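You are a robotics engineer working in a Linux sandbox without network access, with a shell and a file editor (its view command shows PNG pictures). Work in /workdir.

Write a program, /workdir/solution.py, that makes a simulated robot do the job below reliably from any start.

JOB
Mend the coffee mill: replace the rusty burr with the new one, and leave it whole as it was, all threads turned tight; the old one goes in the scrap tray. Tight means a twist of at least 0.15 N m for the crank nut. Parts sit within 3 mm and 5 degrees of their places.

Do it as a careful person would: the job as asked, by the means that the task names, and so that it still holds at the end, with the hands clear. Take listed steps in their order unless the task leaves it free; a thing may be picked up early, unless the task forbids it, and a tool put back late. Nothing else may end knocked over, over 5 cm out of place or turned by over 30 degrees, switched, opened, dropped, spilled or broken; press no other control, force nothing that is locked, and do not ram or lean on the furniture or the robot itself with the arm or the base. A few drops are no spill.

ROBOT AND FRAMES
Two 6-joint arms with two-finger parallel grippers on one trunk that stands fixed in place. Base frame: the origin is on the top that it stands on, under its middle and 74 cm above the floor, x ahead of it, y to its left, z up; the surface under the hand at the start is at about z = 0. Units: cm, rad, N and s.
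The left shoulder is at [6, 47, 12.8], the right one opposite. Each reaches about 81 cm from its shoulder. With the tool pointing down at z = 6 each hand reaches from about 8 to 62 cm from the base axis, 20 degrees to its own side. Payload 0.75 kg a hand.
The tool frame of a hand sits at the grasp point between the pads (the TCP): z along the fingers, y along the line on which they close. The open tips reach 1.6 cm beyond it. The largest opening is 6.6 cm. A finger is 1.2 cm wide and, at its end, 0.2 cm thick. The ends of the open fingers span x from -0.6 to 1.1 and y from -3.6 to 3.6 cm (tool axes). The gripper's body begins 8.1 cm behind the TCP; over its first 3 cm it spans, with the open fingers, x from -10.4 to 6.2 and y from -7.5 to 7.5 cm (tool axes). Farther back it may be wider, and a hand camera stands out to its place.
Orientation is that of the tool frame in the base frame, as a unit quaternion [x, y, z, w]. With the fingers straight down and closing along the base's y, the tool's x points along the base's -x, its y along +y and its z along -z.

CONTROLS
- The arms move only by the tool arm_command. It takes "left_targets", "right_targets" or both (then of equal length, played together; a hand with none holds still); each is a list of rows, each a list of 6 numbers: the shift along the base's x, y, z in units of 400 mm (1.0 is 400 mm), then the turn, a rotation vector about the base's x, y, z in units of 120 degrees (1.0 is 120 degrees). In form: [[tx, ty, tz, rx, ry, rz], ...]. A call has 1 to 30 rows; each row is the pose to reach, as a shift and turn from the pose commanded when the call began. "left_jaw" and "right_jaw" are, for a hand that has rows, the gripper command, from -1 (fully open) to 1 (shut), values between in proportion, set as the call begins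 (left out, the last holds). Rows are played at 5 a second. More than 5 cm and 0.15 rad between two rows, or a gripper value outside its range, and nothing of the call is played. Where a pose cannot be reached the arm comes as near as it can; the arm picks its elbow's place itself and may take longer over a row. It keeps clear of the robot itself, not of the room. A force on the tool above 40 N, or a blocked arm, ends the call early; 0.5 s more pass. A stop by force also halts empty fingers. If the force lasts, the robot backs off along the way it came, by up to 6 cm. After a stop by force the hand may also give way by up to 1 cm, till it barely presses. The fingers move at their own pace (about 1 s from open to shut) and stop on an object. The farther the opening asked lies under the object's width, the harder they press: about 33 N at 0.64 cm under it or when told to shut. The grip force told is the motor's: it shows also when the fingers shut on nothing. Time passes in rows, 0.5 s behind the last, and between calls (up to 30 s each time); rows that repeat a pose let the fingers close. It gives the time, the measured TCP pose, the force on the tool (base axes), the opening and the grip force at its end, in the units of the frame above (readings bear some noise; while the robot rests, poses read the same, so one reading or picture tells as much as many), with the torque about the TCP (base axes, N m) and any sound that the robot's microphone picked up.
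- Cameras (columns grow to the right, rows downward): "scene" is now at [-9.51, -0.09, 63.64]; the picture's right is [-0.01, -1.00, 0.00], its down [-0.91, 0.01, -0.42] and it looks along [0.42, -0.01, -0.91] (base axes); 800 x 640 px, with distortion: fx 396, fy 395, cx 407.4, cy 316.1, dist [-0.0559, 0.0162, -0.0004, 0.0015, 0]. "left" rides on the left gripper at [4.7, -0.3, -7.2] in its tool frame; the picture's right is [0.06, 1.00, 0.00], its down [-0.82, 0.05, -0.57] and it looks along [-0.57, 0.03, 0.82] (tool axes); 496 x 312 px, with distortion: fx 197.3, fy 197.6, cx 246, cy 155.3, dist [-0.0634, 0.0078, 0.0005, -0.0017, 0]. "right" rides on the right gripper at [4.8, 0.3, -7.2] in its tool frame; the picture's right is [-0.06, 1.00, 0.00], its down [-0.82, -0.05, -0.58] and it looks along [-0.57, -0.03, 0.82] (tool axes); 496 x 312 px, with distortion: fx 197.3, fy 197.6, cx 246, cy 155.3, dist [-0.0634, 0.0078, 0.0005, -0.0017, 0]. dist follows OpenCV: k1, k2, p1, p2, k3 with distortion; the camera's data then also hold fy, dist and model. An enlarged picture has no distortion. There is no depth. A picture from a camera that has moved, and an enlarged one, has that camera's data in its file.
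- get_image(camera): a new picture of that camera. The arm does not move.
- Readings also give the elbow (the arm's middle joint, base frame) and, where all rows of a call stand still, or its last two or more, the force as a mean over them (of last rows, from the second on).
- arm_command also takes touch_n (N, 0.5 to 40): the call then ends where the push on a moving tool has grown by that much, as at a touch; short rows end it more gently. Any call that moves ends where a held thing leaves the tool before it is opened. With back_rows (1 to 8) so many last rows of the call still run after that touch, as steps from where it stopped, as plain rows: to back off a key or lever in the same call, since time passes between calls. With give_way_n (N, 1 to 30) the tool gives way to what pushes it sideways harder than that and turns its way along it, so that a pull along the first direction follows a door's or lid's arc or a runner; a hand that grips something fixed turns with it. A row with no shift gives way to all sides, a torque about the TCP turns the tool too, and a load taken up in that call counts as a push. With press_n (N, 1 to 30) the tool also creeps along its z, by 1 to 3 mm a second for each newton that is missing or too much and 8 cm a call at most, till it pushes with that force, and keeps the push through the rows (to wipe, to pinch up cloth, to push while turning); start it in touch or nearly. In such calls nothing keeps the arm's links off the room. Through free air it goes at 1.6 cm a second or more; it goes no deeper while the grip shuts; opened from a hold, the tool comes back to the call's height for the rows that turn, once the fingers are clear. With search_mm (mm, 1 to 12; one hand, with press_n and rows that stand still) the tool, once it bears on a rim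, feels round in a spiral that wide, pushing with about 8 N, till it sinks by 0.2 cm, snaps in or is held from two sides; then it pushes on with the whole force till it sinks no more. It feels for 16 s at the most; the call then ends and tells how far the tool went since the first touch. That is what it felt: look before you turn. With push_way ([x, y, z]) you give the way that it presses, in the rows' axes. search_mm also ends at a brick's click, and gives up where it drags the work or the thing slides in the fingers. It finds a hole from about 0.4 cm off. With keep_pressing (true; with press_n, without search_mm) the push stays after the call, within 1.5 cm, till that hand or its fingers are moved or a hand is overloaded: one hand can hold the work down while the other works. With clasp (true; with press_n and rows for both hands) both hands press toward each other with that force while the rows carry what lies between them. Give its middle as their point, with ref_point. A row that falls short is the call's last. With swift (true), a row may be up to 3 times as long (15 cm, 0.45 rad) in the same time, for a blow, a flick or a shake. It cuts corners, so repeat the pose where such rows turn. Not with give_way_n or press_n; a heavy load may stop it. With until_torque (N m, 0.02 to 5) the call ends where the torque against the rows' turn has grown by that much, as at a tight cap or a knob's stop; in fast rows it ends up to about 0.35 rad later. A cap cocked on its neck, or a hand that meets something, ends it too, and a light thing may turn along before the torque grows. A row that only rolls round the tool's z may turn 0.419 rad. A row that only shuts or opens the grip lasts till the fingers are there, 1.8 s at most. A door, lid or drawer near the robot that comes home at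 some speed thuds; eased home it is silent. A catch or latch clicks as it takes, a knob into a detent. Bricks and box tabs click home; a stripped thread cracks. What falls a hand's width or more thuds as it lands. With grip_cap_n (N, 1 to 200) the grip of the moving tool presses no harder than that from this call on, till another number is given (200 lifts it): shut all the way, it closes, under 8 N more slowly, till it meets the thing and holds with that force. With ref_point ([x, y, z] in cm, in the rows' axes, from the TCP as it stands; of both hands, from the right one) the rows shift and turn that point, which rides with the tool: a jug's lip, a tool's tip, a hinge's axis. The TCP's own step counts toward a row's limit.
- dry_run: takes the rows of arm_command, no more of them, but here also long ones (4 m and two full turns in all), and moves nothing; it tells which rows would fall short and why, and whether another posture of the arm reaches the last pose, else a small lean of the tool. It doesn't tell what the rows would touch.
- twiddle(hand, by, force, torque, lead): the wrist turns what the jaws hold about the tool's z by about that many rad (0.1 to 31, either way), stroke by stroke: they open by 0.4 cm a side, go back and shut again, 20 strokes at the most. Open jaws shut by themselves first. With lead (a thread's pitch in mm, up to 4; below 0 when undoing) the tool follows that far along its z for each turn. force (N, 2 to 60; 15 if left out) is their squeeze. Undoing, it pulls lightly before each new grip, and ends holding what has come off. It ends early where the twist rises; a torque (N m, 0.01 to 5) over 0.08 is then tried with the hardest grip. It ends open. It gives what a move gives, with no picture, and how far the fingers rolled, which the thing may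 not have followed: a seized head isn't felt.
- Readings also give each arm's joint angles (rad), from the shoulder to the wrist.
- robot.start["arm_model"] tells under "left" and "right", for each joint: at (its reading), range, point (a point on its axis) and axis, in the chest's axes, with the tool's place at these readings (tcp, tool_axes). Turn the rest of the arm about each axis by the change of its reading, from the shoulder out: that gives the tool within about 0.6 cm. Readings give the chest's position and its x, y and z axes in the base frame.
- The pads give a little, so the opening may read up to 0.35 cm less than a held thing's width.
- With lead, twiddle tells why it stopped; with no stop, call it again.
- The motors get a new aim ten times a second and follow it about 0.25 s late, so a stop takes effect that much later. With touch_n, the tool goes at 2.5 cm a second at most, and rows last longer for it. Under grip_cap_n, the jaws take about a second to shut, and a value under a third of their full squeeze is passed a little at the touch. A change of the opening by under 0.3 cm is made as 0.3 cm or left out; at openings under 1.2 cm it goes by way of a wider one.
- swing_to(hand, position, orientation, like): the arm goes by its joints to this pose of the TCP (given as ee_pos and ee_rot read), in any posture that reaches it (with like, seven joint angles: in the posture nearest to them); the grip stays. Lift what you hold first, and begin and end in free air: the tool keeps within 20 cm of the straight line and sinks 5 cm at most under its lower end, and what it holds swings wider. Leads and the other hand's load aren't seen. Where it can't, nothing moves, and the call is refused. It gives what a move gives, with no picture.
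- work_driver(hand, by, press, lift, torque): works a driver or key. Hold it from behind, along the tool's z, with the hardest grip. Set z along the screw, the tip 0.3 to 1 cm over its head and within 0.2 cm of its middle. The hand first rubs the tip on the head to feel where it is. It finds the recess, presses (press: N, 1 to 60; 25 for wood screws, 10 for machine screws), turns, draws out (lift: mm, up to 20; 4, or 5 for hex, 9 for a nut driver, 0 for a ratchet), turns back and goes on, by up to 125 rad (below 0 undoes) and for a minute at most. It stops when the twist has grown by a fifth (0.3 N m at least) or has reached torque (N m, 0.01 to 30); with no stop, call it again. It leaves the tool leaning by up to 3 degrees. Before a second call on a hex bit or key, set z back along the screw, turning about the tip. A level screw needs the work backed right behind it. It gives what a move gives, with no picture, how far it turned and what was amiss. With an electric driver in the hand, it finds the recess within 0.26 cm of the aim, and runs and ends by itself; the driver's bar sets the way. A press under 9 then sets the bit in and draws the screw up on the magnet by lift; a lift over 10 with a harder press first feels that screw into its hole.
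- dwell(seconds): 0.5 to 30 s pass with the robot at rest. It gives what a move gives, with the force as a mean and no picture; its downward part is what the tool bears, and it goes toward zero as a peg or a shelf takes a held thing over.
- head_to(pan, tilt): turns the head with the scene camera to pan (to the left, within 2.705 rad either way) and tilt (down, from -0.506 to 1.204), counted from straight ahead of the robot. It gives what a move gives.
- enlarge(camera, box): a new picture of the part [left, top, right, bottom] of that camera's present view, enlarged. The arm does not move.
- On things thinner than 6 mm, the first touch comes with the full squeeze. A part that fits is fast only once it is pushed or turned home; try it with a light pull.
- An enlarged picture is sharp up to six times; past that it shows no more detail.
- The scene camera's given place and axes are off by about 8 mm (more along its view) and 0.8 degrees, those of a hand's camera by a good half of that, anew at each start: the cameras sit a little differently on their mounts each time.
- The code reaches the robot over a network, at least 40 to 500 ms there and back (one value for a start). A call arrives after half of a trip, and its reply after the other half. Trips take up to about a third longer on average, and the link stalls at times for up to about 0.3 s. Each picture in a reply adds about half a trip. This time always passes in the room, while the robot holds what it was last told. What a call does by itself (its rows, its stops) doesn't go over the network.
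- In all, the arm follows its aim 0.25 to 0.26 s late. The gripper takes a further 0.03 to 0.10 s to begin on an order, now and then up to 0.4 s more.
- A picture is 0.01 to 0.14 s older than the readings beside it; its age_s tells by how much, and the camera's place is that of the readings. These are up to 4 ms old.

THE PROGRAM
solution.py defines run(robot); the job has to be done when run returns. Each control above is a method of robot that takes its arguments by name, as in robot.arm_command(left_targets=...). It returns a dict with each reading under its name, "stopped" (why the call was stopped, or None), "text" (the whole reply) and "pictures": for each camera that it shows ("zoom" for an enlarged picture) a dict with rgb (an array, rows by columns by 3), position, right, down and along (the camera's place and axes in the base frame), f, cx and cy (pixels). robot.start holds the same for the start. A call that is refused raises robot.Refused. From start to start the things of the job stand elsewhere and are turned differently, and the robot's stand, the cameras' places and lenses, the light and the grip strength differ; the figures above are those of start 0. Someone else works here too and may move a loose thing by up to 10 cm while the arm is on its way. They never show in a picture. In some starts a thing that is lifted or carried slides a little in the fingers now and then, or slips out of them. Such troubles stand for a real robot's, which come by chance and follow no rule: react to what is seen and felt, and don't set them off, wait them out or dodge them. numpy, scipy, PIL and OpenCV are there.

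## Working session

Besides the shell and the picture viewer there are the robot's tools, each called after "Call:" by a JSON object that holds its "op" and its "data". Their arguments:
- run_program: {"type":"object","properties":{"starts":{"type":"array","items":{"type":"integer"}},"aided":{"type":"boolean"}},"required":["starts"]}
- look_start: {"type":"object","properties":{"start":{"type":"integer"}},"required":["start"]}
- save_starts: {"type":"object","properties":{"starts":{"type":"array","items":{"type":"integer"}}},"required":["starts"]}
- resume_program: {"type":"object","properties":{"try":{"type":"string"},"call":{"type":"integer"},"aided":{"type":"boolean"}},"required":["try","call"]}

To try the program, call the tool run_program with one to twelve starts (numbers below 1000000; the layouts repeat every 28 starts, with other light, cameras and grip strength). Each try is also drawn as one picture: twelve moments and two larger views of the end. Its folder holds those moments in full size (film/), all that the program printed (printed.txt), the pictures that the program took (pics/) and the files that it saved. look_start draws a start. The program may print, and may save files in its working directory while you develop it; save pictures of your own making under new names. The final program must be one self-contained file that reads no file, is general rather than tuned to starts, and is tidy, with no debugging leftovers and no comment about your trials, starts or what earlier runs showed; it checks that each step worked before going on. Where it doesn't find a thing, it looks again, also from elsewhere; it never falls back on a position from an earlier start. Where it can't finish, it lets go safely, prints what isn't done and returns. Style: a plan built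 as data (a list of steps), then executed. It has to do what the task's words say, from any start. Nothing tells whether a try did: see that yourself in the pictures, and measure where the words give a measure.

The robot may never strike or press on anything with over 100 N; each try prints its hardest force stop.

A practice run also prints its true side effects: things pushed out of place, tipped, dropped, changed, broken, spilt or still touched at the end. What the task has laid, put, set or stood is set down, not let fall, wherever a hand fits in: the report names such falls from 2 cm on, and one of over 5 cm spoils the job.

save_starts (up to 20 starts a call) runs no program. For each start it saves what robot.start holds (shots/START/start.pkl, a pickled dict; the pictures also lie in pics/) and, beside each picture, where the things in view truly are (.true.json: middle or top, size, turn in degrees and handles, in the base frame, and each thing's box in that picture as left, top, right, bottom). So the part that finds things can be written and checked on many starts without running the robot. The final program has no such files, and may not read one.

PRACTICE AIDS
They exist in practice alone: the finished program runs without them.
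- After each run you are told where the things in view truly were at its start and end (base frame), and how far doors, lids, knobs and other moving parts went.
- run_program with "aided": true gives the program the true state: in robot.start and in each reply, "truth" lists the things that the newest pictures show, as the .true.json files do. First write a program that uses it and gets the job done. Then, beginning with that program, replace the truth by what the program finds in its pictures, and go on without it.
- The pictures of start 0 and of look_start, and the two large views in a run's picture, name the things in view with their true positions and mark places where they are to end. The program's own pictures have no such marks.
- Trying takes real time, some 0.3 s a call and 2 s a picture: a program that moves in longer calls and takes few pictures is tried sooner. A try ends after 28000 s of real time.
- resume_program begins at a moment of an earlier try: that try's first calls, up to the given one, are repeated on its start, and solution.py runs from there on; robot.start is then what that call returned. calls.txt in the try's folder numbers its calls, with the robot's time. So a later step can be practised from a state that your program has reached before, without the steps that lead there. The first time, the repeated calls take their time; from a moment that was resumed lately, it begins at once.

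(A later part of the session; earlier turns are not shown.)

```bash
cd /workdir && ls && cat core.py
```

```text
core.py
dbg.py
dev0.py
dev1.py
layouts.txt
models.py
mont.py
pics
pm.py
rect.py
runs
shots
solution.py
start0
t1.py
t2.py
t3.py
t4.py
v
import cv2
import numpy as np
from scipy.ndimage import gaussian_filter1d
from scipy.spatial.transform import Rotation

# ---------------------------------------------------------------- geometry


def rigid(shift=(0, 0, 0), turn=(0, 0, 0)):
    """A 4x4 pose from a shift and a rotation vector."""
    pose = np.eye(4)
    pose[:3, :3] = cv2.Rodrigues(np.array(turn, float))[0]
    pose[:3, 3] = shift
    return pose


def inv(pose):
    return np.linalg.inv(pose)


def carry(pose, points):
    return np.asarray(points, float) @ pose[:3, :3].T + pose[:3, 3]


def turn_of(pose):
    return Rotation.from_matrix(pose[:3, :3]).as_rotvec()


def unit(v):
    return v / (np.linalg.norm(v, axis=-1, keepdims=True) + 1e-12)


def wrap(angle, period=2 * np.pi):
    return (angle + period / 2) % period - period / 2


def ramp(x, low, high):
    """0 at low, 1 at high, straight between."""
    return np.clip((x - low) / (high - low), 0, 1)


# ---------------------------------------------------------------- pictures


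class Shot:
    """A picture without distortion, and the camera pose that came with it."""

    def __init__(self, pic):
        rgb = np.ascontiguousarray(pic["rgb"])
        self.f, self.centre = pic["f"], np.array([pic["cx"], pic["cy"]])
        if "dist" in pic:
            lens = np.array([[self.f, 0, pic["cx"]], [0, pic["fy"], pic["cy"]], [0, 0, 1]])
            ideal = lens.copy()
            ideal[1, 1] = self.f
            rgb = cv2.undistort(rgb, lens, np.array(pic["dist"], float), None, ideal)
        self.rgb = rgb.astype(np.float32)
        self.size = np.array(rgb.shape[1::-1])
        self.pose = np.eye(4)
        axes = np.column_stack([pic["right"], pic["down"], pic["along"]])
        self.pose[:3, :3] = Rotation.from_matrix(axes).as_matrix()
        self.pose[:3, 3] = pic["position"]
        self.top = self._top_colour()
        self.rgb /= self.top

    def _top_colour(self):
        """The colour of the lit work top: the commonest pale green, used as white."""
        px = cv2.blur(self.rgb, (3, 3))[::4, ::4].reshape(-1, 3) + 1
        green = np.log(px[:, 1] ** 2 / (px[:, 0] * px[:, 2]))
        warm = np.log(px[:, 0] / px[:, 2])
        px = px[(green > 0.1) & (green < 0.45) & (np.abs(warm) < 0.35) & (px[:, 1] > 60)]
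        if len(px) < 30:
            return np.float32([150, 165, 142])
        return np.median(px[px[:, 1] >= np.median(px[:, 1])], axis=0)

    def project(self, points):
        """Pixels of points given in the camera's frame."""
        return points[..., :2] / np.maximum(points[..., 2:], 0.1) * self.f + self.centre

    def ray(self, uv):
        uv = (np.asarray(uv, float) - self.centre) / self.f
        return np.concatenate([uv, np.ones(uv.shape[:-1] + (1,))], axis=-1)

    def within(self, uv, margin=2):
        return np.all((uv >= margin) & (uv <= self.size - 1 - margin), axis=-1)

    def colours(self, uv):
        uv = np.asarray(uv, np.float32)
        flat = uv.reshape(len(uv), -1, 2)
        found = cv2.remap(self.rgb, flat, None, cv2.INTER_LINEAR, borderMode=cv2.BORDER_REPLICATE)
        return found.reshape(uv.shape[:-1] + (3,))


def light(c):
    return c.mean(axis=-1)


def warmth(c):
    """Above 0 for brass, wood and rust, below 0 for the mill's teal."""
    return np.log((c[..., 0] + 0.04) / (c[..., 2] + 0.04))


def greenness(c):
    """About 0 for the work top, below 0 for grey things."""
    return np.log((c[..., 1] + 0.04) ** 2 / ((c[..., 0] + 0.04) * (c[..., 2] + 0.04)))


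def is_top(c):
    return ramp(light(c), 0.3, 0.45) * ramp(np.abs(warmth(c)), 0.25, 0.15)


def is_teal(c):
    return ramp(warmth(c), -0.1, -0.25) * ramp(light(c), 0.85, 0.7)


def is_brass(c):
    return ramp(warmth(c), 0.2, 0.45)


def is_dark(c):
    return ramp(light(c), 0.55, 0.4)


# Each kind of edge weighs a step from the colour inside it to the colour outside.
EDGE_KINDS = {
    "any": lambda a, b: 1.0,
    "dark": lambda a, b: is_dark(a) * ramp(light(b) - light(a), 0.03, 0.12),
    "teal": lambda a, b: is_top(b) * ramp(light(b) - light(a), 0.03, 0.12) * ramp(warmth(a) - warmth(b), 0.0, -0.15),
    "brass": lambda a, b: ramp(warmth(a), 0.05, 0.3) * ramp(warmth(b), 0.25, 0.1),
    "up": lambda a, b: ramp(light(b) - light(a), 0.0, 0.04),
    "down": lambda a, b: ramp(light(a) - light(b), 0.0, 0.04),
}


class Curve:
    """Samples of an edge in the camera's frame; its inside lies to the right of its run."""

    def __init__(self, kind, points, runs, seen=True, weight=1.0, swell=0.0):
        self.kind, self.points, self.runs, self.weight, self.swell = kind, points, runs, weight, swell
        self.seen = np.broadcast_to(seen, len(points))

    def pixels(self, shot):
        uv = shot.project(self.points)
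        run = unit(shot.project(self.points + 0.01 * self.runs) - uv)
        normal = np.column_stack([run[:, 1], -run[:, 0]])
        return uv + normal * (self.swell * shot.f / self.points[:, 2:]), normal


def line(kind, pose, a, b, count, **options):
    a, b = carry(pose, [a, b])
    share = (np.arange(count)[:, None] + 0.5) / count
    return Curve(kind, a + share * (b - a), np.tile(unit(b - a), (count, 1)), **options)


def edge_scores(shot, curve, reach):
    """For each sample, how much like the curve's edge each step along its normal looks."""
    uv, normal = curve.pixels(shot)
    steps = np.arange(-reach - 3, reach + 3.01, 0.5)
    along = uv[:, None] + steps[:, None] * normal[:, None]
    side = np.column_stack([-normal[:, 1], normal[:, 0]])[:, None]
    strip = sum(shot.colours(along + k * side) for k in (-1, 0, 1)) / 3
    slope = np.linalg.norm(gaussian_filter1d(strip, 1.4, axis=1, order=1), axis=-1) * 2
    strip = gaussian_filter1d(strip, 1.0, axis=1)
    fits = EDGE_KINDS[curve.kind](strip[:, :-10], strip[:, 10:]) * shot.within(along[:, 5:-5])
    return uv, normal, steps[5:-5], slope[:, 5:-5], fits * curve.seen[:, None]


def find_edges(shot, curve, reach):
    """The best edge near each sample: its pixel, its normal and a weight from 0 to 1."""
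    uv, normal, steps, slope, fits = edge_scores(shot, curve, reach)
    peak = np.zeros(slope.shape, bool)
    peak[:, 1:-1] = (slope[:, 1:-1] > slope[:, :-2]) & (slope[:, 1:-1] >= slope[:, 2:])
    worth = peak * fits * ramp(slope, 0.012, 0.05)
    best = np.argmax(worth * np.sqrt(slope) * np.exp(-0.7 * (steps / reach) ** 2), axis=1)
    best, row = np.clip(best, 1, len(steps) - 2), np.arange(len(uv))
    a, b, c = slope[row, best - 1], slope[row, best], slope[row, best + 1]
    offset = steps[best] + 0.25 * np.clip((a - c) / (a - 2 * b + c - 1e-9), -1, 1)
    return uv + offset[:, None] * normal, normal, worth[row, best]


class Fit:
    """Fits model(x) -> [(shot, curve), ...] to the edges in the pictures, x about 0 +- spread."""

    def __init__(self, model, spread, start=None, reaches=(8, 5, 3, 2, 2), noise=0.7):
        spread = np.array(spread, float)
        x = np.zeros(len(spread)) if start is None else np.array(start, float)
        for reach in reaches:
            pairs = model(x)
            found = [find_edges(shot, curve, reach) for shot, curve in pairs]
            target, normal, worth = (np.concatenate(part) for part in zip(*found))
            trust = np.concatenate([np.full(len(c.points), c.weight) for _, c in pairs])

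            def misses(y):
                uv = np.concatenate([c.pixels(s)[0] for s, c in model(y)])
                return np.sum((uv - target) * normal, axis=1)

            miss = misses(x)
            slopes = np.column_stack([(misses(x + 1e-4 * e) - miss) / 1e-4 for e in np.eye(len(x))])
            step = np.zeros(len(x))
            for scale in np.geomspace(reach, max(0.5, reach / 5), 8):
                w = worth * trust / (1 + ((miss + slopes @ step) / scale) ** 2) ** 2 / noise ** 2
                info = slopes.T @ (w[:, None] * slopes) + np.diag(spread ** -2)
                step = np.linalg.solve(info, -slopes.T @ (w * miss) - x / spread ** 2)
            x = x + step
        self.x, self.error = x, np.sqrt(np.diag(np.linalg.inv(info)))
        self.pairs, self.miss, self.worth, self.target = model(x), misses(x), worth, target
        self.hits = worth * np.exp(-0.5 * (self.miss / 0.8) ** 2)
        seen = np.concatenate([c.seen & s.within(c.pixels(s)[0]) for s, c in self.pairs])
        self.support = float(np.sum(self.hits * trust))
        self.share = self.support / max(np.sum(seen * trust), 1e-9)


def best_shift(shot, curves, reach, step=2):
    """The shift in pixels that lays the curves best on the picture's edges, and its score."""
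    span = np.arange(-reach, reach + 0.1, step)
    shifts = np.stack(np.meshgrid(span, span), axis=-1).reshape(-1, 2)
    total = np.zeros(len(shifts))
    for curve in curves:
        uv, normal = (part[curve.seen][:, None] for part in curve.pixels(shot))
        if len(uv):
            a, b = (shot.colours(uv + shifts + k * (step + 2) * normal) for k in (-1, 1))
            worth = EDGE_KINDS[curve.kind](a, b) * ramp(np.linalg.norm(a - b, axis=-1), 0.05, 0.25)
            total += curve.weight * np.sum(worth * shot.within(uv + shifts), axis=0)
    total = cv2.GaussianBlur(total.reshape(len(span), -1), (0, 0), 1.0).ravel()
    return shifts[np.argmax(total)], float(total.max())


def circle(kind, pose, radius, z, count, side=0, seen=True, **options):
    """A circle about the pose's z; side 1 keeps the half that faces the camera, -1 the other."""
    a = np.arange(count) * 2 * np.pi / count
    out = np.column_stack([np.cos(a), np.sin(a), np.zeros(count)]) @ pose[:3, :3].T
    points = carry(pose, [0, 0, z]) + out * np.reshape(radius, (-1, 1))
    facing = -np.sum(out * unit(points), axis=1)
    return Curve(kind, points, np.cross(out, pose[:3, 2]), seen & (side * facing >= 0), **options)
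```

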